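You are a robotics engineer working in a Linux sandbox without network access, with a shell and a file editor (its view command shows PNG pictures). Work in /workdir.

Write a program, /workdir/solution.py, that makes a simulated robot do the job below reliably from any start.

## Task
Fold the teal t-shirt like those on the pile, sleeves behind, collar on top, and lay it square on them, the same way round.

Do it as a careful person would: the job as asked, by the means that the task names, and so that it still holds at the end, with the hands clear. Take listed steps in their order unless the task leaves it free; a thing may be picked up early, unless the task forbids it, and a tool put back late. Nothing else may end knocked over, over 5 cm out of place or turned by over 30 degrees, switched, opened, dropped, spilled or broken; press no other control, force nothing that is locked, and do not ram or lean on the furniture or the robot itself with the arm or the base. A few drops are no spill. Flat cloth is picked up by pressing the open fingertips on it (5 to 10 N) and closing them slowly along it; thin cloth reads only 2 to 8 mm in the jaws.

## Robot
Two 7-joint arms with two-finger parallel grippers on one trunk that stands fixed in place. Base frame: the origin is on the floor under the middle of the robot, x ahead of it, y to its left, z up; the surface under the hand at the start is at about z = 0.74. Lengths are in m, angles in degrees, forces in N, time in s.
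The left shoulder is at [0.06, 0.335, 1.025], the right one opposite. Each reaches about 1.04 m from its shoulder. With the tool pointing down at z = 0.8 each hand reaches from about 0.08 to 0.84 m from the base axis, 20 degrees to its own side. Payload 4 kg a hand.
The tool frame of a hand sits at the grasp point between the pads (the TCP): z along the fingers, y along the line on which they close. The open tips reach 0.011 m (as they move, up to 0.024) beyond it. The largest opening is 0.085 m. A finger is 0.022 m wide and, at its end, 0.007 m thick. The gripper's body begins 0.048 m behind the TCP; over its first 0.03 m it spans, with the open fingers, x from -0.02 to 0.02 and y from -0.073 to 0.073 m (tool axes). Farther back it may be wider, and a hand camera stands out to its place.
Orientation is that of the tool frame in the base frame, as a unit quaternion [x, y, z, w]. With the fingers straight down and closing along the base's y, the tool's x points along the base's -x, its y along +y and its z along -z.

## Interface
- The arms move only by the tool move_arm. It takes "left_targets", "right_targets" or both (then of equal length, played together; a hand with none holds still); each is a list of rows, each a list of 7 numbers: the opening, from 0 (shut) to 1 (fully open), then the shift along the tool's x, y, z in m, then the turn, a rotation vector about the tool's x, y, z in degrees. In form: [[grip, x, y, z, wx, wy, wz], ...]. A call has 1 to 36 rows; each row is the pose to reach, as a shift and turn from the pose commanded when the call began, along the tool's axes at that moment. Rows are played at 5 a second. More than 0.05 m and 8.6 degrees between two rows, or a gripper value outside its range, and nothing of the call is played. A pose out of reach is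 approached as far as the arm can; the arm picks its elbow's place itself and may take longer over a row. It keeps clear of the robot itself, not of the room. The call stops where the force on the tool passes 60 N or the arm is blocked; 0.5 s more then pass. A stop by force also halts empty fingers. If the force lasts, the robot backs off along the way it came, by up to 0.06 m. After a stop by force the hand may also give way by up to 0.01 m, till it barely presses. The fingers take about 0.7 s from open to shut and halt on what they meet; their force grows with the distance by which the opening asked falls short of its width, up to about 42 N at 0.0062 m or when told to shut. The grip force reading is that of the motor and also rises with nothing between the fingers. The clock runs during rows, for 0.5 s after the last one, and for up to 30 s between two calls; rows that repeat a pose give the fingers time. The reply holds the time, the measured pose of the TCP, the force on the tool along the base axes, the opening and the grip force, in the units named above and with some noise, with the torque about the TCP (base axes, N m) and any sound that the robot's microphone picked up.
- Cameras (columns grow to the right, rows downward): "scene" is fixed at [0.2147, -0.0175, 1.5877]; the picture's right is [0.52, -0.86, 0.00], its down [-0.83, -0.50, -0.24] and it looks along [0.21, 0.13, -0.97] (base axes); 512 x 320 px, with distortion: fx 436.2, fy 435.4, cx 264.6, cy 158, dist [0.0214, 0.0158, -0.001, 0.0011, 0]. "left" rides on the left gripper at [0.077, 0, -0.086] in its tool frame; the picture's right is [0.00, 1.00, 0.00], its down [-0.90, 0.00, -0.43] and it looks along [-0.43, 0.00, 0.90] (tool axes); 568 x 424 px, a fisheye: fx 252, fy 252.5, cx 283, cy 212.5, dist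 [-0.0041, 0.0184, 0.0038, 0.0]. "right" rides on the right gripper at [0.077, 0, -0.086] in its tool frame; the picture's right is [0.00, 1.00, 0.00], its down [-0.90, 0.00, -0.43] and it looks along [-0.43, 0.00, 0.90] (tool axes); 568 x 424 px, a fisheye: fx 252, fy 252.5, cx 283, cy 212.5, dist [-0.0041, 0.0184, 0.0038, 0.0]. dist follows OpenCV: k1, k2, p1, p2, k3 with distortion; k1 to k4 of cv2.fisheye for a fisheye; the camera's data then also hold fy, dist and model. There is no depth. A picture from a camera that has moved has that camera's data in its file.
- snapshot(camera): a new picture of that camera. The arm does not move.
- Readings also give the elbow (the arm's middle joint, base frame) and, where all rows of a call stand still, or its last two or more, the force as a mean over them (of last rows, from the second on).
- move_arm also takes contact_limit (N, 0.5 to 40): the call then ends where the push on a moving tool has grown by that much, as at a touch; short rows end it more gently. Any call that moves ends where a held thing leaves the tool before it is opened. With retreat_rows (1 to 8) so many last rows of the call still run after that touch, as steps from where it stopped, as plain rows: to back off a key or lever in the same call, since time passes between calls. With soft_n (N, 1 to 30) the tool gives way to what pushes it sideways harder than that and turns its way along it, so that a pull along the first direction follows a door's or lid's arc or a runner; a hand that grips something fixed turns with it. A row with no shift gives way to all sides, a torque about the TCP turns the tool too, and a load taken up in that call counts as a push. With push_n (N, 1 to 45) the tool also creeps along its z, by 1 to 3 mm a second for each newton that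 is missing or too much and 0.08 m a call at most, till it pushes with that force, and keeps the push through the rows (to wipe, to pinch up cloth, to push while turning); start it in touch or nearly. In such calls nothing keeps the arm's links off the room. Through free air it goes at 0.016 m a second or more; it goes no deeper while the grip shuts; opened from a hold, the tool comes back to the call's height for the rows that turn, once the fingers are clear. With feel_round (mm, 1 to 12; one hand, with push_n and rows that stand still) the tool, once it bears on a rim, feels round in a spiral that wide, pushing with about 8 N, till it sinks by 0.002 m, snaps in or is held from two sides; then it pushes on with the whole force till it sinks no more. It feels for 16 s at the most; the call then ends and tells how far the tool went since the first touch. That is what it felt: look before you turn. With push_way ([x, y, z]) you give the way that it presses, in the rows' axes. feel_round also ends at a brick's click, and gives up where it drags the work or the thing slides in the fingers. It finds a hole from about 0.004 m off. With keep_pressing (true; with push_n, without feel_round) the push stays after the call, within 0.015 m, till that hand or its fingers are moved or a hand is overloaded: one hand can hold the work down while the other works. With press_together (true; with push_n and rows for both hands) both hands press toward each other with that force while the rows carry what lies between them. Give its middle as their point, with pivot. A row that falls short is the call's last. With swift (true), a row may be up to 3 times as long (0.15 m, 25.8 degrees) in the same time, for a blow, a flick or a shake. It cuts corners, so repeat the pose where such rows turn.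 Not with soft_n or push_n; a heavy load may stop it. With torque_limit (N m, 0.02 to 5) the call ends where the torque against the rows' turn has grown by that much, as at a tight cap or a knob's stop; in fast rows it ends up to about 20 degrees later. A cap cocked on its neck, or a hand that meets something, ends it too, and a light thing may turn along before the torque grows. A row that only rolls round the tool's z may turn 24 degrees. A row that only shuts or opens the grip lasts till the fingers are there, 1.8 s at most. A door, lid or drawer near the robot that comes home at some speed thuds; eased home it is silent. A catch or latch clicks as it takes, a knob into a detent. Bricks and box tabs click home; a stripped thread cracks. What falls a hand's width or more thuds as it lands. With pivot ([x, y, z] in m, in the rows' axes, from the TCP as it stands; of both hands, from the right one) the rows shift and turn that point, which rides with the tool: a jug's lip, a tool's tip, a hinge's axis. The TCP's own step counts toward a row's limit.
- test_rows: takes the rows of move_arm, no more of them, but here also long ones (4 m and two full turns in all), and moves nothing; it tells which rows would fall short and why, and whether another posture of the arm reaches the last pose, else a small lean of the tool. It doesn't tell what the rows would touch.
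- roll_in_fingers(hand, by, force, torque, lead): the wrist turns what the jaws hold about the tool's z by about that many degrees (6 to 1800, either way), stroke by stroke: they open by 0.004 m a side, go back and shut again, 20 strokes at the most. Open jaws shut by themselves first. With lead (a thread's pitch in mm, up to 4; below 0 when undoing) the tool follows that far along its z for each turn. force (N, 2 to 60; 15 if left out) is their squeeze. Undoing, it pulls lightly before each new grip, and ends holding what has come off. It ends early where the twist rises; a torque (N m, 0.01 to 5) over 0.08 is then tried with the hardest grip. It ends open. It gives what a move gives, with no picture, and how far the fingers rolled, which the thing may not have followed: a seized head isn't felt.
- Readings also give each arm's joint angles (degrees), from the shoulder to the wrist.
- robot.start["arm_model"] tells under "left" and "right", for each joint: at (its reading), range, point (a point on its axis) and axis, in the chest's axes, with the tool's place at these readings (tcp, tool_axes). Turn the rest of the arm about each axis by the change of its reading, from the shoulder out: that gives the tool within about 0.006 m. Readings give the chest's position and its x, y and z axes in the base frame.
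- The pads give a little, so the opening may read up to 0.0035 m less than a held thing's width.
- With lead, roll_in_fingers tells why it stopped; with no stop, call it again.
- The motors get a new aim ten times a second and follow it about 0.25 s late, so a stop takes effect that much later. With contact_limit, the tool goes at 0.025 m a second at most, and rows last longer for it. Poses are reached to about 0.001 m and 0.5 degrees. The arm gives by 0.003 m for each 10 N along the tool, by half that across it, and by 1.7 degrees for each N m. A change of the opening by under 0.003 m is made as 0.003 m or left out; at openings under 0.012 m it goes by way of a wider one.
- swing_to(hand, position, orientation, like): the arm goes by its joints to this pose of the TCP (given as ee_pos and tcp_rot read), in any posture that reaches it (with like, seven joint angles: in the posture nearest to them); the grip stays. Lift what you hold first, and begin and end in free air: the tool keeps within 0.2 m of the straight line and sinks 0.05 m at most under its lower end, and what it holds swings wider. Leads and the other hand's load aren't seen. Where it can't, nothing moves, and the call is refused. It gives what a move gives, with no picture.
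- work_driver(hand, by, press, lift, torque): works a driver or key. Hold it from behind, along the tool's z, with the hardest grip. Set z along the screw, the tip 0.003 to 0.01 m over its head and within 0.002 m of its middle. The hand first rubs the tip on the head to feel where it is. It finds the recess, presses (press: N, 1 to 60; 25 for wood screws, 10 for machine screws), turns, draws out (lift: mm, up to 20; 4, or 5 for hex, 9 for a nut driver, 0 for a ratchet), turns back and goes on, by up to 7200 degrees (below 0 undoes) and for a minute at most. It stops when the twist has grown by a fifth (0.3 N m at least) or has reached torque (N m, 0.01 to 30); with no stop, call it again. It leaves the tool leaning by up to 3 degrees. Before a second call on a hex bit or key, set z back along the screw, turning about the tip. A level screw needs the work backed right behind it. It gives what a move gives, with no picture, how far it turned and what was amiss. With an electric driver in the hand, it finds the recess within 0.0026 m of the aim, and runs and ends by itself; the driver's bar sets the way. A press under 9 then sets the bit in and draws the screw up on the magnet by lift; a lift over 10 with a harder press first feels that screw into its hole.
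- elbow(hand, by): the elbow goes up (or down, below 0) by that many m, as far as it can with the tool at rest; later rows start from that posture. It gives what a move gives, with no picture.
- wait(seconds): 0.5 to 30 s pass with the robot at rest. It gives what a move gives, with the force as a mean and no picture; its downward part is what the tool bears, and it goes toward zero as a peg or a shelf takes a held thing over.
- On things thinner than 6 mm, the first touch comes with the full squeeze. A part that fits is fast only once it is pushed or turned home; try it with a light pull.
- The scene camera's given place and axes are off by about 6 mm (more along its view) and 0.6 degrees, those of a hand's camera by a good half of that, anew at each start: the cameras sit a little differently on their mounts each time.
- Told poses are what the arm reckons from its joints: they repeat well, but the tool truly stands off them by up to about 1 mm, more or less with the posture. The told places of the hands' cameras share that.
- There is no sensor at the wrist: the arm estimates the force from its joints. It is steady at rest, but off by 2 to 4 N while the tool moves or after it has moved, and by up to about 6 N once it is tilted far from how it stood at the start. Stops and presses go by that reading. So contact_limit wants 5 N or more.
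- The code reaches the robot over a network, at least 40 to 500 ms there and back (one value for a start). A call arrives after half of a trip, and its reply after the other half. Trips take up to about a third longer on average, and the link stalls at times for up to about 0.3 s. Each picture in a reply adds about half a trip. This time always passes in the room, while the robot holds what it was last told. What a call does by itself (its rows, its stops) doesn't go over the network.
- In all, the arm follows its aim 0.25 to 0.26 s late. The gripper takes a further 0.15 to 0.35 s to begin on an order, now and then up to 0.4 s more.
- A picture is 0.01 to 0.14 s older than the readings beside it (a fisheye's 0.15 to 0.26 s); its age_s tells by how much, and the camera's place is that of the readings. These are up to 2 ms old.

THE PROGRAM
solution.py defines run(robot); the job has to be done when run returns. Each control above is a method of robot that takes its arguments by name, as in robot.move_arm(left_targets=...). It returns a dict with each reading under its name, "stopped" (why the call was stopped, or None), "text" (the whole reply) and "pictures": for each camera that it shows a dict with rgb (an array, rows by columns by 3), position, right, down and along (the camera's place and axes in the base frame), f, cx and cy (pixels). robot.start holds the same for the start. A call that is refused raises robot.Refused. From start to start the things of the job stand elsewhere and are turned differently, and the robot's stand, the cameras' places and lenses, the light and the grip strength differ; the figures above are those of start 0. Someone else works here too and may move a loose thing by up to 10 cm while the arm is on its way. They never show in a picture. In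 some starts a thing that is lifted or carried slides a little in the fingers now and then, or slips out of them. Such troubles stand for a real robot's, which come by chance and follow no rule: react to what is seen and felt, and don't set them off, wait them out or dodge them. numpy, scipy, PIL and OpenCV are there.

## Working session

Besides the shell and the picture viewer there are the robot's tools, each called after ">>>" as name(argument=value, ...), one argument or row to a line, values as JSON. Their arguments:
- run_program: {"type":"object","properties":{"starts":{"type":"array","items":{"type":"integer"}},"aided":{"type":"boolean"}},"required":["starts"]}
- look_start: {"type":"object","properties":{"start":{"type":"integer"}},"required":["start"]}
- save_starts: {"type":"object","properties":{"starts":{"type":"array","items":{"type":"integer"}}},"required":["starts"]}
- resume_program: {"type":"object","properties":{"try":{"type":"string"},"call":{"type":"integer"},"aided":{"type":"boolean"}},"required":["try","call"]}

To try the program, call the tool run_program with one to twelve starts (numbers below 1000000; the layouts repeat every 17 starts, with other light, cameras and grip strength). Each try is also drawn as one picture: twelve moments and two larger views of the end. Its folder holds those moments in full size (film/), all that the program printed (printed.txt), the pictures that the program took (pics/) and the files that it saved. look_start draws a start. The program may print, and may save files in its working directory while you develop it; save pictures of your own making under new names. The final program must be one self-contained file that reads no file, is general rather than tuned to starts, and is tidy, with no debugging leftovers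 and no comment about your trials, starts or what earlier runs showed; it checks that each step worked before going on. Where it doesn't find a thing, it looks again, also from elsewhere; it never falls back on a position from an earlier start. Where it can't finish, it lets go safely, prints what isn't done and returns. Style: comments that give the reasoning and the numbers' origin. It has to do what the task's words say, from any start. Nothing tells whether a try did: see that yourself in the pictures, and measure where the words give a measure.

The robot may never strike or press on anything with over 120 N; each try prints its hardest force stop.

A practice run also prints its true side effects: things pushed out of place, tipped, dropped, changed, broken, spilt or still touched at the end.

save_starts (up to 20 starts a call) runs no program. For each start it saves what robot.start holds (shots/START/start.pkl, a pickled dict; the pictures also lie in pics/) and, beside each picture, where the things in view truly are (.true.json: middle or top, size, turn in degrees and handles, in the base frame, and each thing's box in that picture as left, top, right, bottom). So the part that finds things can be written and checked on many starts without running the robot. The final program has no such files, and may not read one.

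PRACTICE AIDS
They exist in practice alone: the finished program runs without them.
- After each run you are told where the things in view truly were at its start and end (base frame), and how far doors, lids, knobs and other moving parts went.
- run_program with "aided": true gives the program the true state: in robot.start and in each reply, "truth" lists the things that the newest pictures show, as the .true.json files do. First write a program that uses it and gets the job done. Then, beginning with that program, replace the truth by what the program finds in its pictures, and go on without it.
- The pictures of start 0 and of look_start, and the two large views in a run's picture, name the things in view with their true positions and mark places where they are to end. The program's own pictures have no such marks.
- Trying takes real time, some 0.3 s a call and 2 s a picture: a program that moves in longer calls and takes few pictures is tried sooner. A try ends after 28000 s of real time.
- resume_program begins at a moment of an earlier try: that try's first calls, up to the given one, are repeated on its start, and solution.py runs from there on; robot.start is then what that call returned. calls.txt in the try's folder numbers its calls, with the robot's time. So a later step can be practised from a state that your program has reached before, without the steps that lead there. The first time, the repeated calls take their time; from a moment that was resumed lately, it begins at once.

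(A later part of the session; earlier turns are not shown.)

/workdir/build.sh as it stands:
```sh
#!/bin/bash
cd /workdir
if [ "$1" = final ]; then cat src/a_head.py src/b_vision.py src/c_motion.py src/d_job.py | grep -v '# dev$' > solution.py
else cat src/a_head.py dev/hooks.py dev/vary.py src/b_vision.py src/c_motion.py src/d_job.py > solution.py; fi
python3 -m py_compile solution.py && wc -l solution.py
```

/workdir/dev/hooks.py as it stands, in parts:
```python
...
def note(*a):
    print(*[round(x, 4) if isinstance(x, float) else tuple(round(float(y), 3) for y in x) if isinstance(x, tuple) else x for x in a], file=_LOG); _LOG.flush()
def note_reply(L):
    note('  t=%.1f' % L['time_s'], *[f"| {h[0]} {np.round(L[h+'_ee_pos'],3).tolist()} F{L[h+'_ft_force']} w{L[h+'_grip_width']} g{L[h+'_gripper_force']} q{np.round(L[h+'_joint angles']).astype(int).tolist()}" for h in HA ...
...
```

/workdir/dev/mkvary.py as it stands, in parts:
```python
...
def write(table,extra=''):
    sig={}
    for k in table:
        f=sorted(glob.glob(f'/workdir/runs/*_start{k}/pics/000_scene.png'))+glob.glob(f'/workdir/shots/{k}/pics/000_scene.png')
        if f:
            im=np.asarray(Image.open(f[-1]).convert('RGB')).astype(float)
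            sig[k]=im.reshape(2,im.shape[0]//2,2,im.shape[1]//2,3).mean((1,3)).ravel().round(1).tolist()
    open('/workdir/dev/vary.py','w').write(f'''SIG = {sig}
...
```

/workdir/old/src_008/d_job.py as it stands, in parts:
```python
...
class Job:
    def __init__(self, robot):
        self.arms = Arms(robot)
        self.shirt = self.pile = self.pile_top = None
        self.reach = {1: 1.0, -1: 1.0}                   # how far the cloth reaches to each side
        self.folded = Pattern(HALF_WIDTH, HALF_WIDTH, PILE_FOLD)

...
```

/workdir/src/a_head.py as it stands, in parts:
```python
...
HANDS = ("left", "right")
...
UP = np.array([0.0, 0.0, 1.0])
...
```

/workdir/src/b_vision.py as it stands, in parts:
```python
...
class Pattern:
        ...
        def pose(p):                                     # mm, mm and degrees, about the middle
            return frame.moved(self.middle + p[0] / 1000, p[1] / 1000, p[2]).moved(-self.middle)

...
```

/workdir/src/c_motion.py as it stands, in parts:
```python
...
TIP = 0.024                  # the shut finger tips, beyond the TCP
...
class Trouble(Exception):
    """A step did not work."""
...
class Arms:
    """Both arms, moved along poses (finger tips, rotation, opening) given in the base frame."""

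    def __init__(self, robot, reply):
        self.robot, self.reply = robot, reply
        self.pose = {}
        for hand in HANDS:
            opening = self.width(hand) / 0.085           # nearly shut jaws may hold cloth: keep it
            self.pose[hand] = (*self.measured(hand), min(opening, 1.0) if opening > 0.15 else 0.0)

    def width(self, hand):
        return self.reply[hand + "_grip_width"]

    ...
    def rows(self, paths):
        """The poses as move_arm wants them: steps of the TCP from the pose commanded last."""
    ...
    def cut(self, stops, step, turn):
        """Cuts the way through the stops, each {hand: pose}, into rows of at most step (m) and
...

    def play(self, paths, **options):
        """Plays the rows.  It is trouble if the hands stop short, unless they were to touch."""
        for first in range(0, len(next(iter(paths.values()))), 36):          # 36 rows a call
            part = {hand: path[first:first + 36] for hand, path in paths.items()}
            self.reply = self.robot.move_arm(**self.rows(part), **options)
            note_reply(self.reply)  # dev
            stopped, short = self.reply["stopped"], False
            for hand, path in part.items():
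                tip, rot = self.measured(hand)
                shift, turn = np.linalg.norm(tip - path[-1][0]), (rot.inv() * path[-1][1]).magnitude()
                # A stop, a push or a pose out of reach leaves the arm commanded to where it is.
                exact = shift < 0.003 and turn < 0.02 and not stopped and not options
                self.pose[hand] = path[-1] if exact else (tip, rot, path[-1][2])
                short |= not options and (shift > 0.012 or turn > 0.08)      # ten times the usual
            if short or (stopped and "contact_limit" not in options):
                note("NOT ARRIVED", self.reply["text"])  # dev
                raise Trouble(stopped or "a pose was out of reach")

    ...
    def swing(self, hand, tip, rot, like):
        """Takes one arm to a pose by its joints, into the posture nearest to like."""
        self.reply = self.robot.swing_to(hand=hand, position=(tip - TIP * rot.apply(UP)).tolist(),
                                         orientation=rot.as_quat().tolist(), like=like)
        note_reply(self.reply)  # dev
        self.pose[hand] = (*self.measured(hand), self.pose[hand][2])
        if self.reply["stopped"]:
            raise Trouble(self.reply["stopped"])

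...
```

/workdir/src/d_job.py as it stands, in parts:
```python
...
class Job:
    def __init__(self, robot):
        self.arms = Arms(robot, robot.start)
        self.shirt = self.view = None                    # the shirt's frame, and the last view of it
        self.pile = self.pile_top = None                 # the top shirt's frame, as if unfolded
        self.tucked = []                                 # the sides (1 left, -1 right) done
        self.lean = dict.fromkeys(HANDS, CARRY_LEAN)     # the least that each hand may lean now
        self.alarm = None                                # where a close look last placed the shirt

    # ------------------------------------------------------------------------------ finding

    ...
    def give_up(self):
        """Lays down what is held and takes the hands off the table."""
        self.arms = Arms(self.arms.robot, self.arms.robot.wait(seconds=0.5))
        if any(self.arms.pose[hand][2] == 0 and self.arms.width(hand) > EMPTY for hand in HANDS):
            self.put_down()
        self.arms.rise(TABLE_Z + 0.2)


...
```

```bash
cd /workdir; cat src/a_head.py src/b_vision.py; cat dev/faults.py; cat dev/mkvary.py
```

```text
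"""Folds the t-shirt like those on the pile and lays it square on them.

The shirt lies face up and is to stay so, so every fold is made by lifting the fold line itself:

1. The hand cameras find the shirt and the pile; a light touch gives the pile's height.
2. Both hands pinch the ends of a side's fold line and lift it.  The side and its sleeve hang
   down, and are paid out under the body as the line is laid back.  Then the other side.
3. Both hands pinch the strip across its middle and lift it: the halves hang back to back.
4. The fold is drawn down over the pile from the far edge to the near one, which lays the hem
   half underneath and the collar half on top.

Lengths are in m and angles in degrees.  A hand's place is that of its shut finger tips.
"""
from contextlib import suppress

import cv2
import numpy as np
from scipy.ndimage import map_coordinates
from scipy.optimize import minimize
from scipy.spatial.transform import Rotation

HANDS = ("left", "right")
SIDE = {"left": 1, "right": -1}
UP = np.array([0.0, 0.0, 1.0])
TABLE_Z = 0.74               # from the robot's description; pinches find the cloth by force

# The shirt, measured in top-down pictures: u runs from the middle of the hem to the collar, v to
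# the left of that.  Each list is the half with v >= 0.
HEM = 0.166
OUTLINE = [(0, 0), (0, HEM), (0.260, 0.167), (0.248, 0.206), (0.334, 0.257), (0.404, 0.140),
           (0.432, 0.070), (0.446, 0.053), (0.434, 0.028), (0.431, 0)]
EMBLEM = [(0.255, 0), (0.292, 0.029), (0.312, 0.037), (0.331, 0.032), (0.343, 0.017), (0.346, 0)]
LETTERING = [(0.224, 0), (0.224, 0.055), (0.246, 0.055), (0.246, 0)]


# ---------------------------------------------------------------------------------- seeing

class Frame:
    """A level frame: an origin (x, y) and the heading of its u axis in degrees."""

    def __init__(self, x, y, yaw):
        self.origin = np.array([x, y], float)
        self.yaw = float((yaw + 180) % 360 - 180)
        self.u = np.array([np.cos(np.radians(yaw)), np.sin(np.radians(yaw))])
        self.v = np.array([-self.u[1], self.u[0]])

    def xy(self, u, v):
        return self.origin + np.multiply.outer(u, self.u) + np.multiply.outer(v, self.v)

    def at(self, u, v, z):
        return np.append(self.xy(u, v), z)

    def local(self, xy):
        d = np.asarray(xy)[..., :2] - self.origin
        return np.stack([d @ self.u, d @ self.v], -1)

    def moved(self, u=0.0, v=0.0, turn=0.0):
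        return Frame(*self.xy(u, v), self.yaw + turn)

    def halfway(self, other):
        heading = self.u + other.u
        return Frame(*(self.origin + other.origin) / 2, np.degrees(np.arctan2(heading[1], heading[0])))

    def gap(self, other, u=0.33):
        """How far the other frame's points lie from this one's, at worst, near the chest."""
        return max(np.linalg.norm(self.xy(a, 0.0) - other.xy(a, 0.0)) for a in (u - 0.11, u + 0.11))


def project(pic, points):
    """Pixel columns and rows of points of the base frame, and which of them the lens sees."""
    d = points - np.asarray(pic["position"], np.float32)
    x, y, z = (d @ np.asarray(pic[k], np.float32) for k in ("right", "down", "along"))
    k = [float(c) for c in pic["dist"]]
    if pic["model"] == "fisheye":
        r = np.hypot(x, y) + 1e-9
        t = np.arctan2(r, z)
        t2 = t * t
        scale = t * (1 + t2 * (k[0] + t2 * (k[1] + t2 * (k[2] + t2 * k[3])))) / r
        a, b, seen = x * scale, y * scale, t < 1.08      # the image circle darkens beyond this
    else:
        x, y, seen = x / np.maximum(z, 0.05), y / np.maximum(z, 0.05), z > 0.05
        r2 = x * x + y * y
        scale = 1 + r2 * (k[0] + r2 * (k[1] + r2 * k[4]))
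        a = x * scale + 2 * k[2] * x * y + k[3] * (r2 + 2 * x * x)
        b = y * scale + k[2] * (r2 + 2 * y * y) + 2 * k[3] * x * y
    return pic["f"] * a + pic["cx"], pic["fy"] * b + pic["cy"], seen


def table_colour(rgb):
    """The table fills most of the bright part of any picture; it serves as the white point."""
    pixels = rgb[::4, ::4].reshape(-1, 3).astype(np.float32)
    red = pixels[:, 0]
    return np.maximum(np.median(pixels[red > 0.7 * np.percentile(red, 95)], axis=0), 1.0)


def classify(rgb):
    """Two layers: how teal and how light (table, print) each pixel is.  Dark pixels, such as the
    fingers, are neither: what lies behind them stays unknown."""
    image = cv2.GaussianBlur(rgb.astype(np.float32), (0, 0), 0.8) / table_colour(rgb)
    red, green, blue = np.moveaxis(image, -1, 0)
    # Against the table's colour teal is about (0.29, 0.48, 0.50): a tint of 0.22, and 0.065 in
    # a pixel that is half table.  Grey comes to 0, and so does a green that lacks the blue.
    cool = np.minimum(green, blue) - 1.5 * np.maximum(0.9 * green - blue, 0)
    tint = (cool - red) / (np.abs(cool) + red + 0.1)
    light = np.clip((red - 0.52) / 0.1, 0, 1)            # the finger pads stay under 0.55
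    teal = np.clip((tint - 0.11 + 0.045 * np.clip((red - 0.4) / 0.15, 0, 1)) / 0.08 + 0.5, 0, 1)
    return np.dstack([teal, (1 - teal) * light]).astype(np.float32)


class TopView:
    """What some pictures show of a level plane: +1 teal, -1 not teal, 0 not seen."""

    CELL = 0.002
    LOW, HIGH = np.array([0.10, -0.85]), np.array([0.94, 0.60])    # what the arms can work in

    def __init__(self, pictures, z):
        x, y = (np.arange(a, b, self.CELL, dtype=np.float32) for a, b in zip(self.LOW, self.HIGH))
        points = np.stack(np.broadcast_arrays(x[:, None], y[None, :], np.float32(z)), -1)
        total = weight = known = 0.0
        for pic in pictures:
            col, row, seen = project(pic, points)
            col[~seen] = -9
            teal, light = cv2.split(cv2.remap(pic["class"], np.float32(col), np.float32(row),
                                              cv2.INTER_LINEAR))
            # A near, steep view counts for more than a far, grazing one.
            ray = points - np.asarray(pic["position"], np.float32)
            worth = np.abs(ray[..., 2]) / (ray * ray).sum(-1) ** 1.5
            total = total + worth * (teal - light)
            weight = weight + worth * (teal + light)
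            known = np.maximum(known, teal + light)
        self.map = np.float32(known * total / (weight + 1e-6))
        self.soft = cv2.GaussianBlur(self.map, (0, 0), 1.2)

    def sample(self, xy):
        cells = np.moveaxis((xy - self.LOW) / self.CELL, -1, 0)
        return map_coordinates(self.soft, cells, order=1)


class Pattern:
    """How the shirt's front looks once all beyond left and right and all before start is folded
    away.  What lies past hidden is not looked at."""

    CELL = 0.002

    def __init__(self, left=1.0, right=1.0, start=0.0, hidden=1.0):
        u, v = np.meshgrid(np.arange(-0.03, 0.48, self.CELL), np.arange(-0.29, 0.29, self.CELL),
                           indexing="ij")

        def filled(half):
            corners = np.array(half + [(a, -b) for a, b in half[::-1]])
            cells = (corners - [u[0, 0], v[0, 0]])[:, ::-1] / self.CELL
            return cv2.fillPoly(np.zeros(u.shape, np.uint8), [np.int32(np.round(cells * 16))], 1,
                                shift=4) > 0

        def depth(mask):
            return cv2.distanceTransform(np.uint8(mask), cv2.DIST_L2, 3) * self.CELL

        cloth = filled(OUTLINE) & (v < left) & (v > -right) & (u > start)
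        emblem = filled(EMBLEM)
        teal = cloth & ~emblem
        # Only bands of 12 mm on both sides of each border count, so every border weighs the same.
        sign = 1.0 * (teal & (depth(teal) <= 0.012)) - (~teal & (depth(~teal) <= 0.012))
        sign[filled(LETTERING)] = 0                      # thin letters: neither teal nor light
        keep = (sign != 0) & (u < hidden) & (np.add(*np.indices(u.shape)) % 2 == 0)
        self.u, self.v, self.sign = u[keep], v[keep], sign[keep]
        self.middle = (start + 0.44) / 2

    def agreement(self, view, frame):
        return view.sample(frame.xy(self.u, self.v)) * self.sign

    def score(self, view, frame):
        """The share of the seen border that fits (1 all, 0 chance), and the share that is seen."""
        value = self.agreement(view, frame)
        seen = np.abs(value).sum() + 1e-6
        return value.sum() / seen, seen / len(value)

    def refine(self, view, frame):
        def pose(p):                                     # mm, mm and degrees, about the middle
            return frame.moved(self.middle + p[0] / 1000, p[1] / 1000, p[2]).moved(-self.middle)

        best = minimize(lambda p: -self.agreement(view, pose(p)).mean(), np.zeros(3),
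                        method="Nelder-Mead",
                        options=dict(initial_simplex=np.vstack([np.zeros(3), np.diag([5, 5, 2.0])]),
                                     xatol=0.1, fatol=1e-4))
        return pose(best.x)

    def find(self, view, near=None, within=0.15, turn=30, avoid=None):
        """The best place in the view: anywhere, or near a frame; never on the cells to avoid."""
        step, half = 3 * view.CELL, 62
        image = view.map if avoid is None else np.where(avoid, np.minimum(view.map, 0), view.map)
        image = cv2.blur(image, (3, 3))[::3, ::3]
        allowed = np.ones(image.shape, bool)
        yaws = np.arange(-180, 180, 5.0)
        if near is not None:
            cells = np.moveaxis(np.indices(image.shape), 0, -1) * step + view.LOW
            allowed = np.linalg.norm(cells - near.xy(self.middle, 0.0), axis=-1) <= within
            yaws = near.yaw + np.arange(-turn, turn + 1, 5.0)
        best = (-np.inf, None)
        for yaw in yaws:
            offsets = Frame(0, 0, yaw).xy(self.u - self.middle, self.v)
            kernel = np.zeros((2 * half + 1, 2 * half + 1), np.float32)
            np.add.at(kernel, tuple(np.round(offsets / step).astype(int).T + half), self.sign)
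            match = cv2.filter2D(image, -1, kernel, borderType=cv2.BORDER_CONSTANT)
            match[~allowed] = -np.inf
            cell = np.unravel_index(np.argmax(match), match.shape)
            if match[cell] > best[0]:
                best = (match[cell], Frame(*(view.LOW + step * np.array(cell)), yaw))
        return self.refine(view, best[1].moved(-self.middle))


def covered(frame, u_range, v_range):
    """The cells of a top view that lie in a rectangle of a frame."""
    corners = np.array([frame.xy(u_range[i], v_range[j]) for i, j in ((0, 0), (0, 1), (1, 1), (1, 0))])
    shape = [len(np.arange(a, b, TopView.CELL)) for a, b in zip(TopView.LOW, TopView.HIGH)]
    cells = np.int32((corners - TopView.LOW)[:, ::-1] / TopView.CELL)
    return cv2.fillPoly(np.zeros(shape, np.uint8), [cells], 1) > 0


def teal_share(view, frame, u_range, v_range):
    """The share of a rectangle of a frame that is seen to be teal."""
    u, v = np.meshgrid(np.linspace(*u_range, 60), np.linspace(*v_range, 60))
    return np.mean(view.sample(frame.xy(u, v)) > 0.2)


def side_edge(view, frame, side, stations):
    """How far the cloth reaches to one side of the centre line at each station along it."""
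    out = np.arange(0.062, 0.30, 0.001)                  # begins beside the print
    u, v = np.meshgrid(stations, side * out, indexing="ij")
    return out[np.argmax(view.sample(frame.xy(u, v)) < -0.05, axis=-1)]
FAULT = None
_vary = vary
def vary(robot, G):
    _vary(robot, G)
    F = G['FAULT']
    if not F: return
    def wrap(cls, name, nth, before):
        old = getattr(cls, name); count = [0]
        def new(self, *a, **k):
            count[0] += 1
            if count[0] == nth:
                note('FAULT', str(F)); r = before(self, old, a, k)
                if r is not None: return r[0]
            return old(self, *a, **k)
        setattr(cls, name, new)
    if F[0] == 'shirt':
        def f(job, old, a, k): job.shirt = job.shirt.moved(*F[3])
        wrap(Job, F[1], F[2], f)
    if F[0] == 'pile':
        def f(job, old, a, k): job.pile = job.pile.moved(MIDDLE).moved(*F[1]).moved(-MIDDLE)
        wrap(Job, 'bring_to_pile', 1, f)
    if F[0] == 'miss':
        old = Arms.play; count = [0]
        def play(self, paths, **o):
            if 'push_n' in o:
                count[0] += 1
                if count[0] in F[1]:
                    note('FAULT', str(F))
                    if F[2] in paths: paths[F[2]] = [(p, r, paths[F[2]][0][2]) for p, r, g in paths[F[2]]]
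                    old(self, paths, **o)
                    p, r, g = self.pose[F[2]]
                    self.through({F[2]: (p + 0.015 * UP, r, g)}, {F[2]: (None, None, 0.0)}, {F[2]: (None, None, 0.0)}, {F[2]: (None, None, 0.0)}, {F[2]: (None, None, 0.0)})
                    return
            old(self, paths, **o)
        Arms.play = play
    if F[0] == 'slip':
        def f(job, old, a, k):
            arms = job.arms; paths = arms.cut(a, k.get('step', 0.048), k.get('turn', 8.4))
            n = max(1, int(len(paths['left']) * F[2]))
            arms.play({h: p[:n] for h, p in paths.items()})
            for g in (0.5, 0.5, 0.0):
                arms.through(*[{h: (None, None, g if h in F[3] else 0.0) for h in HANDS}] * 4)
            note('SLIPPED', [arms.width(h) for h in HANDS])
            return (min(map(arms.width, HANDS)) > EMPTY,)
        wrap(Job, 'carry', F[1], f)
"""writes dev/vary.py: variants keyed by start number (for starts run before), recognised by the first scene picture"""
import glob,re,numpy as np
from PIL import Image
def write(table,extra=''):
    sig={}
    for k in table:
        f=sorted(glob.glob(f'/workdir/runs/*_start{k}/pics/000_scene.png'))+glob.glob(f'/workdir/shots/{k}/pics/000_scene.png')
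        if f:
            im=np.asarray(Image.open(f[-1]).convert('RGB')).astype(float)
            sig[k]=im.reshape(2,im.shape[0]//2,2,im.shape[1]//2,3).mean((1,3)).ravel().round(1).tolist()
    open('/workdir/dev/vary.py','w').write(f'''SIG = {sig}
TABLE = {table}
def vary(robot, G):
    im = robot.start['pictures']['scene']['rgb'].astype(float)
    s = im.reshape(2, im.shape[0] // 2, 2, im.shape[1] // 2, 3).mean((1, 3)).ravel()
    k = min(SIG, key=lambda k: np.abs(s - SIG[k]).sum()) if SIG else None
    G.update(TABLE.get(k, {{}})); note('VARY', TABLE.get(k, {{}})); note('KEY', k)
def note_truth(job, tag, frame=None):
    if 'truth' not in job.arms.robot.start: return
    a, b = (job.arms.pose[h][0] for h in HANDS); z0 = 0.74
    if frame is None:
        d = a - b; frame = Frame(*((a + b) / 2)[:2], np.degrees(np.arctan2(d[1], d[0])) - 90); z0 = (a[2] + b[2]) / 2
    for t in job.arms.robot.snapshot(camera='right').get('truth', []):
        if t['name'].startswith('folded') and t['centre'][2] > 0.76: PILE.append(t)
        if t['name'] == 'teal t-shirt':
            note('TRUTH', tag, t['top_z'], *['%d,%d,%d' % tuple(np.round(1000 * np.r_[frame.local(p), p[2] - z0])) for p in t['own_corners']], '%.1f/%.1f' % tuple(1000 * job.arms.width(h) for h in HANDS))
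PILE = []
def note_end(job):
    if 'truth' not in job.arms.robot.start: return
    T = job.arms.robot.snapshot(camera='left').get('truth', [])
    PILE.extend(t for t in T if t['name'].startswith('folded') and t['centre'][2] > 0.76)
    f = Frame(*PILE[0]['centre'][:2], PILE[0]['yaw'] + 90); mm = lambda p: '%d,%d' % tuple(np.round(1000 * f.local(np.array(p))))
    for t in T:
        if t['name'] == 'teal t-shirt':
            note('END c', mm(t['centre']), 'neck', mm(t['neck']), 'corners', *map(mm, t['corners']), 'hem', *[mm(p).split(',')[1] for p in t['own_corners'][:2]], 'top', t['top_z'], 'aim', mm(job.pile.xy(MIDDLE, 0.0)), round(job.pile.yaw - f.yaw, 1))
SCAN = ()
def scan(job, strip):
    G = globals(); keep = G['CARRY_LEAN'], G['PULL']
    for G['CARRY_LEAN'], G['PULL'] in SCAN:
        job.arms.through(job.holding(strip, 0.1, job.pile_top + HANGING), turn=4)
        note_truth(job, 'scan%d/%d' % (G['CARRY_LEAN'], 1000 * G['PULL']))
    G['CARRY_LEAN'], G['PULL'] = keep
{extra}
''')
```

```bash
cd /workdir; d=$(ls -d runs/021*start7010 2>/dev/null || ls -d runs/*start7010 | head -1); echo $d; ls $d; cat $d/printed.txt; tail -12 $d/calls.txt | cut -c1-400; cat dev/hooks.py
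```

```text
runs/021_start7010
calls.txt
film
film.png
pics
printed.txt
solution.py
Not done: the controller broke the call off; the robot may have moved
44 88.3 s snapshot
45 88.4 s snapshot
46 94.5 s swing_to
47 97.5 s move_arm
48 99.0 s move_arm
49 99.1 s snapshot
50 99.2 s snapshot
51 100.1 s move_arm
52 111.0 s wait
53 111.8 s move_arm
54 113.8 s move_arm
55 114.9 s move_arm

_LOG = open('log.txt', 'w')
np.set_printoptions(precision=4, suppress=True, linewidth=200, legacy='1.25')
def note(*a):
    print(*[round(x, 4) if isinstance(x, float) else tuple(round(float(y), 3) for y in x) if isinstance(x, tuple) else x for x in a], file=_LOG); _LOG.flush()
def note_reply(L):
    note('  t=%.1f' % L['time_s'], *[f"| {h[0]} {np.round(L[h+'_ee_pos'],3).tolist()} F{L[h+'_ft_force']} w{L[h+'_grip_width']} g{L[h+'_gripper_force']} q{np.round(L[h+'_joint angles']).astype(int).tolist()}" for h in HANDS], "E%.2f" % L['left_elbow'][1], L['stopped'] or '', *[l for l in L['text'].split('\n') if 'sound' in l or 'short' in l or 'left the' in l or 'slip' in l or 'leant' in l])
def inspect(arms, pile, top):
    c = pile.xy(0.332, 0.0)
    rr = pointing_down(pile.yaw + 90, -20 * pile.v)
    cam = np.append(c, top + 0.33)
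    rl = pointing_down(pile.yaw + 90, -75 * pile.v)
    up = {h: (arms.pose[h][0] + 0.06 * UP + 0.03 * SIDE[h] * np.append(pile.v, 0), None, None) for h in HANDS}
    try:
        arms.through(up, {'left': (pile.at(0.30, 0.2, 0.88), pointing_down(pile.yaw + 90, -40 * pile.v), 1.0), 'right': (cam - rr.apply([0.077, 0, -0.11]), rr, 1.0)},
                     {'left': (pile.at(0.29, 0.16, 0.795), rl, 1.0), 'right': (None, None, None)})
    except Trouble: pass
    arms.picture('right'); arms.picture('left')
def vary(robot, G):
    seed = int(abs(float(np.sum(robot.start['pictures']['scene']['rgb'][::7, ::7].astype(float)))))
    rng = np.random.default_rng(seed); got = {}; k = layout(robot)
    for names, values in VARY.items():
        v = values[k] if isinstance(values, dict) else values[rng.integers(len(values))]
        got.update(zip(names.split(), v if ' ' in names else (v,)))
    G.update(got); note('VARY', got)

def note_truth(job, side):
    if 'truth' not in job.arms.robot.start: return
    for t in job.arms.robot.snapshot(camera='scene').get('truth', []):
        if t['name'] == 'teal t-shirt':
            note('TRUTH', side, t['top_z'], t['lies_open'], *[np.r_[job.shirt.local(p), p[2] - 0.74].round(3) for p in t['own_corners']])
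def layout(robot):
    E = [[0.428, 0.168, 1.063, 0.429, -0.167, 1.071], [0.51, 0.363, 1.048, 0.454, -0.075, 1.051], [0.569, 0.308, 0.988, 0.439, -0.136, 1.081], [0.492, 0.232, 1.015, 0.5, -0.214, 1.026], [0.509, 0.189, 0.999, 0.513, -0.182, 0.995], [0.513, 0.18, 0.981, 0.564, -0.288, 0.985], [0.506, 0.198, 1.052, 0.518, -0.164, 0.976], [0.495, 0.222, 0.976, 0.504, -0.202, 0.992], [0.504, 0.203, 0.998, 0.489, -0.238, 1.011], [0.432, 0.156, 1.067, 0.484, -0.247, 1.004], [0.468, 0.275, 1.032, 0.448, -0.1, 1.056], [0.501, 0.211, 0.981, 0.485, -0.246, 1.067], [0.48, 0.255, 1.071, 0.517, -0.166, 1.028], [0.458, 0.294, 1.07, 0.511, -0.184, 1.043], [0.489, 0.236, 1.056, 0.441, -0.13, 1.08], [0.556, 0.29, 0.983, 0.432, -0.158, 1.07], [0.512, 0.18, 1.001, 0.503, -0.207, 0.999]]
    d = np.linalg.norm(np.array(E) - np.r_[robot.start['left_ee_pos'], robot.start['right_ee_pos']], axis=1)
    note('LAYOUT', int(np.argmin(d)), float(d.min()))
    return int(np.argmin(d))
```

```bash
cd /workdir; cp -r src old/src_final_a; python3 - <<'EOF'
p='src/c_motion.py'; s=open(p).read()
s=s.replace('''    def __init__(self, robot, reply):
        self.robot, self.reply = robot, reply
        self.pose = {}
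        for hand in HANDS:
''','''    def __init__(self, robot):
        self.robot, self.pose, self.refusals = robot, {}, 0
        self.take_over(robot.start)

    def take_over(self, reply):
        """Goes on from wherever a reply shows the arms to stand."""
        self.reply = reply
        for hand in HANDS:
''')
s=s.replace('''    def play(self, paths, **options):
        """Plays the rows.  It is trouble if the hands stop short, unless they were to touch."""
        for first in range(0, len(next(iter(paths.values()))), 36):          # 36 rows a call
            part = {hand: path[first:first + 36] for hand, path in paths.items()}
            self.reply = self.robot.move_arm(**self.rows(part), **options)
            note_reply(self.reply)  # dev
''','''    def call(self, control, **arguments):
        """Makes one move.  False if the robot refused it or broke it off, maybe part of the way
        along; the third such move in a row is trouble."""
        try:
            self.reply, self.refusals = control(**arguments), 0
        except self.robot.Refused as refusal:
            self.refusals += 1
            if self.refusals >= 3:
                raise Trouble(refusal) from None
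            self.take_over(self.robot.wait(seconds=0.5))
        note_reply(self.reply)  # dev
        return not self.refusals

    def rest_of(self, paths):
        """The rows from the one nearest to the arms' present poses on.  A radian counts as 0.33 m,
        as in a row's limits, and the opening by its width."""
        gaps = 0.0
        for hand, path in paths.items():
            tip, rot, opening = self.pose[hand]
            gaps += np.array([np.linalg.norm(p - tip) + 0.33 * (rot.inv() * r).magnitude()
                              + 0.085 * abs(g - opening) for p, r, g in path])
        note("REST", int(np.argmin(gaps)), len(gaps), float(gaps.min()))  # dev
        return {hand: path[int(np.argmin(gaps)):] for hand, path in paths.items()}

    def play(self, paths, **options):
        """Plays the rows.  It is trouble if the hands stop short, unless they were to touch."""
        for first in range(0, len(next(iter(paths.values()))), 36):          # 36 rows a call
            part = {hand: path[first:first + 36] for hand, path in paths.items()}
            while not self.call(self.robot.move_arm, **self.rows(part), **options):
                part = self.rest_of(part)
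                options.pop("push_n", None)              # just shut: the jaws tell what they caught
''')
s=s.replace('''        self.reply = self.robot.swing_to(hand=hand, position=(tip - TIP * rot.apply(UP)).tolist(),
                                         orientation=rot.as_quat().tolist(), like=like)
        note_reply(self.reply)  # dev
''','''        goal = dict(position=(tip - TIP * rot.apply(UP)).tolist(), orientation=rot.as_quat().tolist())
        while not self.call(self.robot.swing_to, hand=hand, like=like, **goal):
            pass
''')
open(p,'w').write(s)
p='src/d_job.py'; s=open(p).read()
s=s.replace("self.arms = Arms(robot, robot.start)","self.arms = Arms(robot)")
s=s.replace("self.arms = Arms(self.arms.robot, self.arms.robot.wait(seconds=0.5))","self.arms.take_over(self.arms.robot.wait(seconds=0.5))")
open(p,'w').write(s)
EOF
diff -r old/src_final_a src
cat > dev/breaks.py <<'EOF'
_vary = vary
def vary(robot, G):
    _vary(robot, G)
    rng = np.random.default_rng(int(robot.start['pictures']['scene']['rgb'].astype(np.int64).sum()))
    class Proxy:
        last = False
        def __getattr__(self, k): return getattr(robot, k)
        def move_arm(self, **k):
            p = 0.5 if 'push_n' in k else 0.15
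            if self.last or rng.random() > p:
                self.last = False
                return robot.move_arm(**k)
            self.last = True
            n = len(k.get('left_targets') or k['right_targets'])
            m = n if rng.random() < 0.3 else int(rng.integers(0, n + 1))
            note('BREAK', m, n, [x for x in k if 'targets' not in x])
            if m: robot.move_arm(**{a: (b[:m] if 'targets' in a else b) for a, b in k.items()})
            raise robot.Refused('injected')
        def swing_to(self, **k):
            if self.last or rng.random() > 0.3:
                self.last = False
                return robot.swing_to(**k)
            self.last = True
            note('BREAK swing')
            if rng.random() < 0.5: robot.swing_to(**k)
            raise robot.Refused('injected')
    old = Arms.__init__
    Arms.__init__ = lambda self, r: old(self, Proxy())
EOF
cd dev; python3 -c "import mkvary; mkvary.write({}, open('breaks.py').read())"; cd ..; ./build.sh
```

```text
diff -r old/src_final_a/c_motion.py src/c_motion.py
35,37c35,41
<     def __init__(self, robot, reply):
<         self.robot, self.reply = robot, reply
<         self.pose = {}
---
>     def __init__(self, robot):
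>         self.robot, self.pose, self.refusals = robot, {}, 0
>         self.take_over(robot.start)
> 
>     def take_over(self, reply):
>         """Goes on from wherever a reply shows the arms to stand."""
>         self.reply = reply
79a84,107
>     def call(self, control, **arguments):
>         """Makes one move.  False if the robot refused it or broke it off, maybe part of the way
>         along; the third such move in a row is trouble."""
>         try:
>             self.reply, self.refusals = control(**arguments), 0
>         except self.robot.Refused as refusal:
>             self.refusals += 1
>             if self.refusals >= 3:
>                 raise Trouble(refusal) from None
>             self.take_over(self.robot.wait(seconds=0.5))
>         note_reply(self.reply)  # dev
>         return not self.refusals
> 
>     def rest_of(self, paths):
>         """The rows from the one nearest to the arms' present poses on.  A radian counts as 0.33 m,
>         as in a row's limits, and the opening by its width."""
>         gaps = 0.0
>         for hand, path in paths.items():
>             tip, rot, opening = self.pose[hand]
>             gaps += np.array([np.linalg.norm(p - tip) + 0.33 * (rot.inv() * r).magnitude()
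>                               + 0.085 * abs(g - opening) for p, r, g in path])
>         note("REST", int(np.argmin(gaps)), len(gaps), float(gaps.min()))  # dev
>         return {hand: path[int(np.argmin(gaps)):] for hand, path in paths.items()}
> 
84,85c112,114
<             self.reply = self.robot.move_arm(**self.rows(part), **options)
<             note_reply(self.reply)  # dev
---
>             while not self.call(self.robot.move_arm, **self.rows(part), **options):
>                 part = self.rest_of(part)
>                 options.pop("push_n", None)              # just shut: the jaws tell what they caught
119,121c148,150
<         self.reply = self.robot.swing_to(hand=hand, position=(tip - TIP * rot.apply(UP)).tolist(),
<                                          orientation=rot.as_quat().tolist(), like=like)
<         note_reply(self.reply)  # dev
---
>         goal = dict(position=(tip - TIP * rot.apply(UP)).tolist(), orientation=rot.as_quat().tolist())
>         while not self.call(self.robot.swing_to, hand=hand, like=like, **goal):
>             pass
diff -r old/src_final_a/d_job.py src/d_job.py
45c45
<         self.arms = Arms(robot, robot.start)
---
>         self.arms = Arms(robot)
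392c392
<         self.arms = Arms(self.arms.robot, self.arms.robot.wait(seconds=0.5))
---
>         self.arms.take_over(self.arms.robot.wait(seconds=0.5))
896 solution.py
```

```bash
cd /workdir; python3 - <<'EOF'
p='src/c_motion.py'; s=open(p).read()
a=s.index('    def rest_of(self, paths):'); b=s.index('            stopped, short = ')
s=s[:a]+'''    def rest_of(self, paths):
        """A gentle way to the row that is nearest to the arms' present poses, and the rows after
        it.  A radian counts as 0.33 m, as in a row's limits, and the opening by its width."""
        gaps = 0.0
        for hand, path in paths.items():
            tip, rot, opening = self.pose[hand]
            gaps += np.array([np.linalg.norm(p - tip) + 0.33 * (rot.inv() * r).magnitude()
                              + 0.085 * abs(g - opening) for p, r, g in path])
        nearest = int(np.argmin(gaps))
        note("REST", nearest, len(gaps), float(gaps.min()))  # dev
        lead = self.cut([{hand: path[nearest] for hand, path in paths.items()}], 0.03, 6)
        return {hand: lead[hand] + path[nearest + 1:] for hand, path in paths.items()}

    def play(self, paths, **options):
        """Plays the rows.  It is trouble if the hands stop short, unless they were to touch."""
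        while any(paths.values()):
            part = {hand: path[:36] for hand, path in paths.items()}         # 36 rows a call
            if not self.call(self.robot.move_arm, **self.rows(part), **options):
                if options.pop("push_n", None):          # a pinch is shut as deep as it has got
                    paths = {hand: [(*self.pose[hand][:2], g) for _, _, g in path]
                             for hand, path in paths.items()}
                paths = self.rest_of(paths)
                continue
            paths = {hand: path[36:] for hand, path in paths.items()}
'''+s[b:]
open(p,'w').write(s)
EOF
./build.sh; sed -n 78,135p src/c_motion.py
```

```text
902 solution.py
                (p, r, _), (q, _, g) = here[hand], there[hand]
                paths[hand] += [(p + (q - p) * t, r * Rotation.from_rotvec(spin[hand] * t), g)
                                for t in np.arange(1, count + 1) / count]
            here = there
        return paths

    def call(self, control, **arguments):
        """Makes one move.  False if the robot refused it or broke it off, maybe part of the way
        along; the third such move in a row is trouble."""
        try:
            self.reply, self.refusals = control(**arguments), 0
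        except self.robot.Refused as refusal:
            self.refusals += 1
            if self.refusals >= 3:
                raise Trouble(refusal) from None
            self.take_over(self.robot.wait(seconds=0.5))
        note_reply(self.reply)  # dev
        return not self.refusals

    def rest_of(self, paths):
        """A gentle way to the row that is nearest to the arms' present poses, and the rows after
        it.  A radian counts as 0.33 m, as in a row's limits, and the opening by its width."""
        gaps = 0.0
        for hand, path in paths.items():
            tip, rot, opening = self.pose[hand]
            gaps += np.array([np.linalg.norm(p - tip) + 0.33 * (rot.inv() * r).magnitude()
                              + 0.085 * abs(g - opening) for p, r, g in path])
        nearest = int(np.argmin(gaps))
        note("REST", nearest, len(gaps), float(gaps.min()))  # dev
        lead = self.cut([{hand: path[nearest] for hand, path in paths.items()}], 0.03, 6)
        return {hand: lead[hand] + path[nearest + 1:] for hand, path in paths.items()}

    def play(self, paths, **options):
        """Plays the rows.  It is trouble if the hands stop short, unless they were to touch."""
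        while any(paths.values()):
            part = {hand: path[:36] for hand, path in paths.items()}         # 36 rows a call
            if not self.call(self.robot.move_arm, **self.rows(part), **options):
                if options.pop("push_n", None):          # a pinch is shut as deep as it has got
                    paths = {hand: [(*self.pose[hand][:2], g) for _, _, g in path]
                             for hand, path in paths.items()}
                paths = self.rest_of(paths)
                continue
            paths = {hand: path[36:] for hand, path in paths.items()}
            stopped, short = self.reply["stopped"], False
            for hand, path in part.items():
                tip, rot = self.measured(hand)
                shift, turn = np.linalg.norm(tip - path[-1][0]), (rot.inv() * path[-1][1]).magnitude()
                # A stop, a push or a pose out of reach leaves the arm commanded to where it is.
                exact = shift < 0.003 and turn < 0.02 and not stopped and not options
                self.pose[hand] = path[-1] if exact else (tip, rot, path[-1][2])
                short |= not options and (shift > 0.012 or turn > 0.08)      # ten times the usual
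            if short or (stopped and "contact_limit" not in options):
                note("NOT ARRIVED", self.reply["text"])  # dev
                raise Trouble(stopped or "a pose was out of reach")

    def through(self, *stops, step=0.048, turn=8.4, **options):
        """Moves through the stops; by default just under the most that a row may do."""
        self.play(self.cut(stops, step, turn), **options)
```

>>> run_program(
  starts=[170,171,172,173,174,175],
)

```text
start 170: the program ran to its end; ended at 137 s after 64 calls; force stops 0; side effects: none; picture: runs/023_start170/film.png
truly, at the start (base frame, m): teal t-shirt middle [0.493, -0.006, 0.742], its own corners (two of the hem, then the upper outer ends) [[0.247, 0.138, 0.742], [0.278, -0.193, 0.742], [0.63, -0.247, 0.743], [0.584, 0.255, 0.743]], the middle of its top edge [0.695, 0.012, 0.742], 100% lying open; folded teal t-shirt middle [0.411, -0.357, 0.771], turned -62.0 degrees; folded teal t-shirt middle [0.418, -0.352, 0.75], turned -65.0 degrees
truly, at the end (base frame, m): teal t-shirt middle [0.402, -0.357, 0.799], its own corners (two of the hem, then the upper outer ends) [[0.454, -0.31, 0.79], [0.487, -0.351, 0.794], [0.438, -0.333, 0.796], [0.472, -0.394, 0.809]], the middle of its top edge [0.498, -0.303, 0.783], 25% lying open; folded teal t-shirt middle [0.411, -0.357, 0.771], turned -62.0 degrees; folded teal t-shirt middle [0.418, -0.352, 0.75], turned -65.0 degrees
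Done: the shirt lies folded on the pile.

start 171: the program ran to its end; ended at 136 s after 68 calls; force stops 0; side effects: none; picture: runs/023_start171/film.png
truly, at the start (base frame, m): teal t-shirt middle [0.524, 0.147, 0.742], its own corners (two of the hem, then the upper outer ends) [[0.289, 0.309, 0.742], [0.296, -0.024, 0.742], [0.644, -0.103, 0.743], [0.634, 0.402, 0.743]], the middle of its top edge [0.727, 0.151, 0.742], 100% lying open; folded teal t-shirt middle [0.495, -0.373, 0.771], turned -105.0 degrees; folded teal t-shirt middle [0.504, -0.373, 0.75], turned -107.0 degrees
truly, at the end (base frame, m): teal t-shirt middle [0.492, -0.37, 0.799], its own corners (two of the hem, then the upper outer ends) [[0.56, -0.37, 0.797], [0.553, -0.395, 0.798], [0.543, -0.369, 0.81], [0.538, -0.434, 0.808]], the middle of its top edge [0.603, -0.392, 0.792], 26% lying open; folded teal t-shirt middle [0.504, -0.373, 0.75], turned -107.0 degrees; folded teal t-shirt middle [0.495, -0.373, 0.771], turned -105.0 degrees; duster middle [0.36, -0.609, 0.761], its own corners [[0.443, -0.545, 0.746], [0.435, -0.634, 0.741], [0.361, -0.695, 0.741], [0.356, -0.546, 0.768]], 24% lying open
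Done: the shirt lies folded on the pile.

start 172: the program ran to its end; ended at 168 s after 74 calls; force stops 0; side effects: none; picture: runs/023_start172/film.png
truly, at the start (base frame, m): teal t-shirt middle [0.509, 0.065, 0.742], its own corners (two of the hem, then the upper outer ends) [[0.288, 0.245, 0.742], [0.268, -0.087, 0.742], [0.608, -0.194, 0.743], [0.639, 0.309, 0.743]], the middle of its top edge [0.712, 0.052, 0.742], 100% lying open; folded teal t-shirt middle [0.401, -0.438, 0.771], turned -80.0 degrees; folded teal t-shirt middle [0.412, -0.426, 0.75], turned -83.0 degrees
truly, at the end (base frame, m): teal t-shirt middle [0.398, -0.437, 0.797], its own corners (two of the hem, then the upper outer ends) [[0.493, -0.384, 0.786], [0.461, -0.439, 0.794], [0.43, -0.367, 0.799], [0.433, -0.439, 0.794]], the middle of its top edge [0.505, -0.419, 0.783], 26% lying open; folded teal t-shirt middle [0.412, -0.426, 0.75], turned -83.0 degrees; folded teal t-shirt middle [0.401, -0.438, 0.771], turned -80.0 degrees; duster middle [0.36, -0.709, 0.761], its own corners [[0.444, -0.645, 0.746], [0.436, -0.734, 0.741], [0.361, -0.795, 0.741], [0.356, -0.646, 0.768]], 24% lying open
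Done: the shirt lies folded on the pile.

start 173: the program ran to its end; ended at 193 s after 82 calls; force stops 0; side effects: none; picture: runs/023_start173/film.png
truly, at the start (base frame, m): teal t-shirt middle [0.499, 0.022, 0.742], its own corners (two of the hem, then the upper outer ends) [[0.282, 0.207, 0.742], [0.255, -0.124, 0.742], [0.593, -0.238, 0.743], [0.632, 0.264, 0.742]], the middle of its top edge [0.701, 0.006, 0.742], 100% lying open; folded teal t-shirt middle [0.429, -0.441, 0.771], turned -93.0 degrees; folded teal t-shirt middle [0.439, -0.441, 0.75], turned -96.0 degrees
truly, at the end (base frame, m): teal t-shirt middle [0.428, -0.426, 0.799], its own corners (two of the hem, then the upper outer ends) [[0.521, -0.368, 0.785], [0.495, -0.458, 0.789], [0.483, -0.373, 0.809], [0.465, -0.486, 0.788]], the middle of its top edge [0.547, -0.43, 0.782], 26% lying open; folded teal t-shirt middle [0.439, -0.441, 0.75], turned -96.0 degrees; folded teal t-shirt middle [0.429, -0.441, 0.771], turned -93.0 degrees; duster middle [0.36, -0.709, 0.761], its own corners [[0.443, -0.645, 0.746], [0.435, -0.734, 0.741], [0.361, -0.795, 0.741], [0.356, -0.646, 0.768]], 24% lying open
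Done: the shirt lies folded on the pile.

start 174: the program ran to its end; ended at 194 s after 88 calls; force stops 0; side effects: none; picture: runs/023_start174/film.png
truly, at the start (base frame, m): teal t-shirt middle [0.535, 0.048, 0.742], its own corners (two of the hem, then the upper outer ends) [[0.252, 0.089, 0.742], [0.406, -0.206, 0.742], [0.752, -0.123, 0.743], [0.52, 0.325, 0.743]], the middle of its top edge [0.714, 0.141, 0.742], 100% lying open; folded teal t-shirt middle [0.436, -0.436, 0.771], turned -78.0 degrees; folded teal t-shirt middle [0.446, -0.424, 0.75], turned -80.0 degrees
truly, at the end (base frame, m): teal t-shirt middle [0.432, -0.434, 0.798], its own corners (two of the hem, then the upper outer ends) [[0.515, -0.399, 0.794], [0.524, -0.429, 0.8], [0.478, -0.415, 0.796], [0.488, -0.485, 0.813]], the middle of its top edge [0.539, -0.411, 0.783], 25% lying open; folded teal t-shirt middle [0.446, -0.424, 0.75], turned -80.0 degrees; folded teal t-shirt middle [0.436, -0.436, 0.771], turned -78.0 degrees; duster middle [0.36, -0.709, 0.761], its own corners [[0.444, -0.645, 0.746], [0.436, -0.734, 0.741], [0.361, -0.795, 0.741], [0.356, -0.646, 0.768]], 24% lying open
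Done: the shirt lies folded on the pile.

start 175: the program ran to its end; ended at 137 s after 67 calls; force stops 0; side effects: none; picture: runs/023_start175/film.png
truly, at the start (base frame, m): teal t-shirt middle [0.476, 0.061, 0.742], its own corners (two of the hem, then the upper outer ends) [[0.22, 0.187, 0.742], [0.275, -0.141, 0.742], [0.629, -0.169, 0.742], [0.548, 0.329, 0.743]], the middle of its top edge [0.676, 0.094, 0.742], 100% lying open; folded teal t-shirt middle [0.423, -0.408, 0.771], turned -114.0 degrees; folded teal t-shirt middle [0.432, -0.403, 0.75], turned -116.0 degrees
truly, at the end (base frame, m): teal t-shirt middle [0.417, -0.401, 0.798], its own corners (two of the hem, then the upper outer ends) [[0.51, -0.411, 0.784], [0.488, -0.438, 0.793], [0.456, -0.422, 0.794], [0.432, -0.473, 0.805]], the middle of its top edge [0.517, -0.448, 0.783], 26% lying open; folded teal t-shirt middle [0.432, -0.403, 0.75], turned -116.0 degrees; folded teal t-shirt middle [0.423, -0.407, 0.771], turned -114.0 degrees; duster middle [0.36, -0.709, 0.761], its own corners [[0.443, -0.645, 0.746], [0.435, -0.734, 0.741], [0.361, -0.795, 0.741], [0.356, -0.646, 0.768]], 24% lying open
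Done: the shirt lies folded on the pile.
```

```bash
cd /workdir; cat dev/judge.py
```

```text
"""last left picture, top-down in the true pile's frame; red: the pile's true box, blue: 25 mm around it"""
import sys,glob,json,cv2,numpy as np
exec(open('/workdir/src/a_head.py').read()); exec(open('/workdir/src/b_vision.py').read())
P={0:(.411,-.357,-62),1:(.495,-.373,-105),2:(.401,-.438,-80),3:(.429,-.441,-93),4:(.436,-.436,-78),5:(.423,-.408,-114),6:(.475,-.461,-71),7:(.413,-.462,-102),8:(.439,-.426,-88),9:(.361,-.436,-75),10:(.507,-.373,-88),11:(.427,-.363,-116),12:(.417,-.383,-122),13:(.457,-.33,-59),14:(.449,-.392,-59),15:(.444,-.349,-91),16:(.389,-.361,-92)}
ims=[];sc=[]
for d in sorted(glob.glob(f'/workdir/runs/{sys.argv[1]}_start*'),key=lambda d:int(d.split('start')[1])):
    k=int(d.split('start')[1]); x,y,yaw=P[k%17]; F=Frame(x,y,yaw+90)
    f=sorted(glob.glob(d+'/pics/*_left.png'))[-1]; p=json.load(open(f[:-4]+'.json')); bgr=cv2.imread(f)
    p['rgb']=np.ascontiguousarray(bgr[...,::-1]); p['class']=classify(p['rgb'])
    u,v=np.meshgrid(np.arange(0.16,-0.16,-0.001),np.arange(0.14,-0.14,-0.001),indexing='ij')
    pts=np.float32(np.dstack([F.xy(u,v),np.full(u.shape,0.797)])); c,r,_=project(p,pts)
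    im=cv2.remap(bgr,np.float32(c),np.float32(r),cv2.INTER_CUBIC)
    teal=cv2.remap(p['class'],np.float32(c),np.float32(r),cv2.INTER_LINEAR)[...,0]>0.5
    n,l,st,_=cv2.connectedComponentsWithStats(np.uint8(teal)); m=l==(1+np.argmax(st[1:,4]) if n>1 else 0)
    e=1000*np.array([u[m].max(),-u[m].min(),v[m].max(),-v[m].min()])
    print(k,'edges beyond the pile (far near left right)',np.round(e-[114.5,114.5,94.5,94.5]).astype(int),'size',round(e[0]+e[1]),round(e[2]+e[3]))
    for g,col in ((0,(0,0,255)),(25,(255,100,0))): cv2.rectangle(im,(int(140-94.5-g),int(160-114.5-g)),(int(140+94.5+g),int(160+114.5+g)),col,1)
    cv2.putText(im,str(k),(3,14),0,0.5,(0,0,255)); ims.append(im)
    s=json.load(open(d+'/pics/000_scene.json')); S=cv2.imread(sorted(glob.glob(d+'/film/*.png'))[-1]); z=S.shape[1]/512
    c,r,_=project(s,np.float32([[x,y,0.79]])); sc.append(cv2.resize(cv2.getRectSubPix(S,(int(190*z),int(190*z)),(float(c[0]*z),float(r[0]*z))),(187,187)))
while len(ims)%12: ims.append(ims[0]*0); sc.append(sc[0]*0)
a=np.vstack([np.hstack(ims[i:i+4]) for i in range(0,12,4)]); b=np.vstack([np.hstack(sc[i:i+6]) for i in (0,6)])[:,:a.shape[1]]
cv2.imwrite('/tmp/c.png',np.vstack([a,b]))
```

```bash
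cd /workdir; for d in runs/023_*; do echo $d; grep -hE "BREAK|REST|PINCH|CHECK" $d/log.txt | tr '\n' ';' | cut -c1-1200; echo; done; sed -e "s/+'\/pics\/\*_left.png'))\[-1\]/+'\/pics\/*_left.png'))[-2]/" dev/judge.py > /tmp/judge2.py; python3 /tmp/judge2.py 023
```

```text
runs/023_start170
BREAK swing;BREAK 0 3 ['contact_limit'];REST 0 3 0.0454;PINCH [(0.0036, 21.7), (0.0048, 5.3)];PINCH [(0.004, 22.3), (0.0052, 2.9)];BREAK 8 8 [];REST 7 8 0.0056;PINCH [(0.0076, 18.4), (0.0072, 19.6)];BREAK 2 2 [];REST 1 2 0.0157;CHECK 0.0124 (0.754, 0.788) 0.0;

runs/023_start171
BREAK swing;BREAK 1 1 [];REST 0 1 0.0012;BREAK 7 11 ['push_n'];REST 6 11 0.0027;PINCH [(0.004, 6.4), (0.0047, 5.1)];BREAK 3 11 ['push_n'];REST 0 11 0.001;PINCH [(0.005, 5.7), (0.0047, 4.9)];BREAK 0 1 [];REST 0 1 0.0981;PINCH [(0.0068, 30.0), (0.0065, 28.2)];BREAK 9 18 [];REST 8 18 0.0096;CHECK 0.0107 (0.717, 0.782) 0.0;

runs/023_start172
BREAK 8 9 [];REST 7 9 0.0042;BREAK 0 3 ['contact_limit'];REST 0 3 0.0472;BREAK 3 11 ['push_n'];REST 0 11 0.0004;PINCH [(0.0036, 29.3), (0.0048, 5.6)];BREAK 8 8 [];REST 7 8 0.0079;BREAK 1 11 ['push_n'];REST 0 11 0.0016;PINCH [(0.0048, 3.6), (0.0043, 7.3)];BREAK 2 5 [];REST 1 5 0.0058;BREAK 1 1 [];REST 0 1 0.0033;BREAK 6 11 ['push_n'];REST 5 11 0.0029;PINCH [(0.0079, 11.6), (0.0072, 24.7)];BREAK 0 2 [];REST 0 2 0.0332;CHECK 0.013 (0.678, 0.813) 0.0;

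runs/023_start173
BREAK swing;BREAK 0 1 [];REST 0 1 0.0686;BREAK 11 11 ['push_n'];REST 8 11 0.0;PINCH [(0.0036, 32.0), (0.0048, 7.6)];BREAK 1 1 [];REST 0 1 0.0047;BREAK 0 11 ['push_n'];REST 0 11 0.0006;PINCH [(0.0, 22.9), (0.002, 31.7)];BREAK 3 3 [];REST 1 3 0.0012;PINCH [(0.0052, 4.9), (0.002, 31.6)];BREAK 4 15 [];REST 3 15 0.0122;BREAK 6 8 [];REST 5 8 0.0065;BREAK swing;PINCH [(0.0072, 19.5), (0.0052, 5.0)];BREAK 16 17 [];REST 15 17 0.0056;BREAK 17 19 [];REST 16 19 0.0046;CHECK 0.019 (0.694, 0.805) 0.0;BREAK 10 13 [];REST 9 13 0.004;

runs/023_start174
BREAK 1 3 ['contact_limit'];REST 0 3 0.0038;BREAK 8 8 [];REST 7 8 0.0079;BREAK 1 1 [];REST 0 1 0.0089;BREAK 5 11 ['push_n'];REST 4 11 0.0014;PINCH [(0.0051, 6.2), (0.0049, 4.8)];BREAK 0 5 [];REST 0 5 0.0621;BREAK 11 11 ['push_n'];REST 8 11 0.0;PINCH [(0.0043, 4.8), (0.0051, 5.2)];BREAK 1 8 [];REST 0 8 0.0021;BREAK 5 5 [];REST 4 5 0.0052;BREAK 1 1 [];REST 0 1 0.0056;BREAK 11 11 ['push_n'];REST 8 11 0.0;PINCH [(0.0084, 13.4), (0.0067, 30.2)];BREAK 1 2 [];REST 0 2 0.0181;CHECK 0.0068 (0.629, 0.809) 0.0;

runs/023_start175
BREAK 0 1 [];REST 0 1 0.0735;BREAK 11 11 ['push_n'];REST 8 11 0.0;PINCH [(0.0046, 7.0), (0.0053, 4.2)];BREAK 1 1 [];REST 0 1 0.0049;BREAK 8 11 ['push_n'];REST 8 11 0.0133;PINCH [(0.0049, 7.3), (0.0046, 6.9)];BREAK 11 11 ['push_n'];REST 8 11 0.0;PINCH [(0.0076, 11.9), (0.0076, 18.7)];CHECK 0.0108 (0.718, 0.746) 0.0;

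170 edges beyond the pile (far near left right) [  1 -10  -3 -15] size 220 171
171 edges beyond the pile (far near left right) [  1 -11  -2  -4] size 219 183
172 edges beyond the pile (far near left right) [ -1 -15  -7  -6] size 213 176
173 edges beyond the pile (far near left right) [  9  -7  13 -17] size 231 185
174 edges beyond the pile (far near left right) [ -9  -4  -8 -11] size 216 170
175 edges beyond the pile (far near left right) [ 1 -6 -5 -2] size 224 182
```

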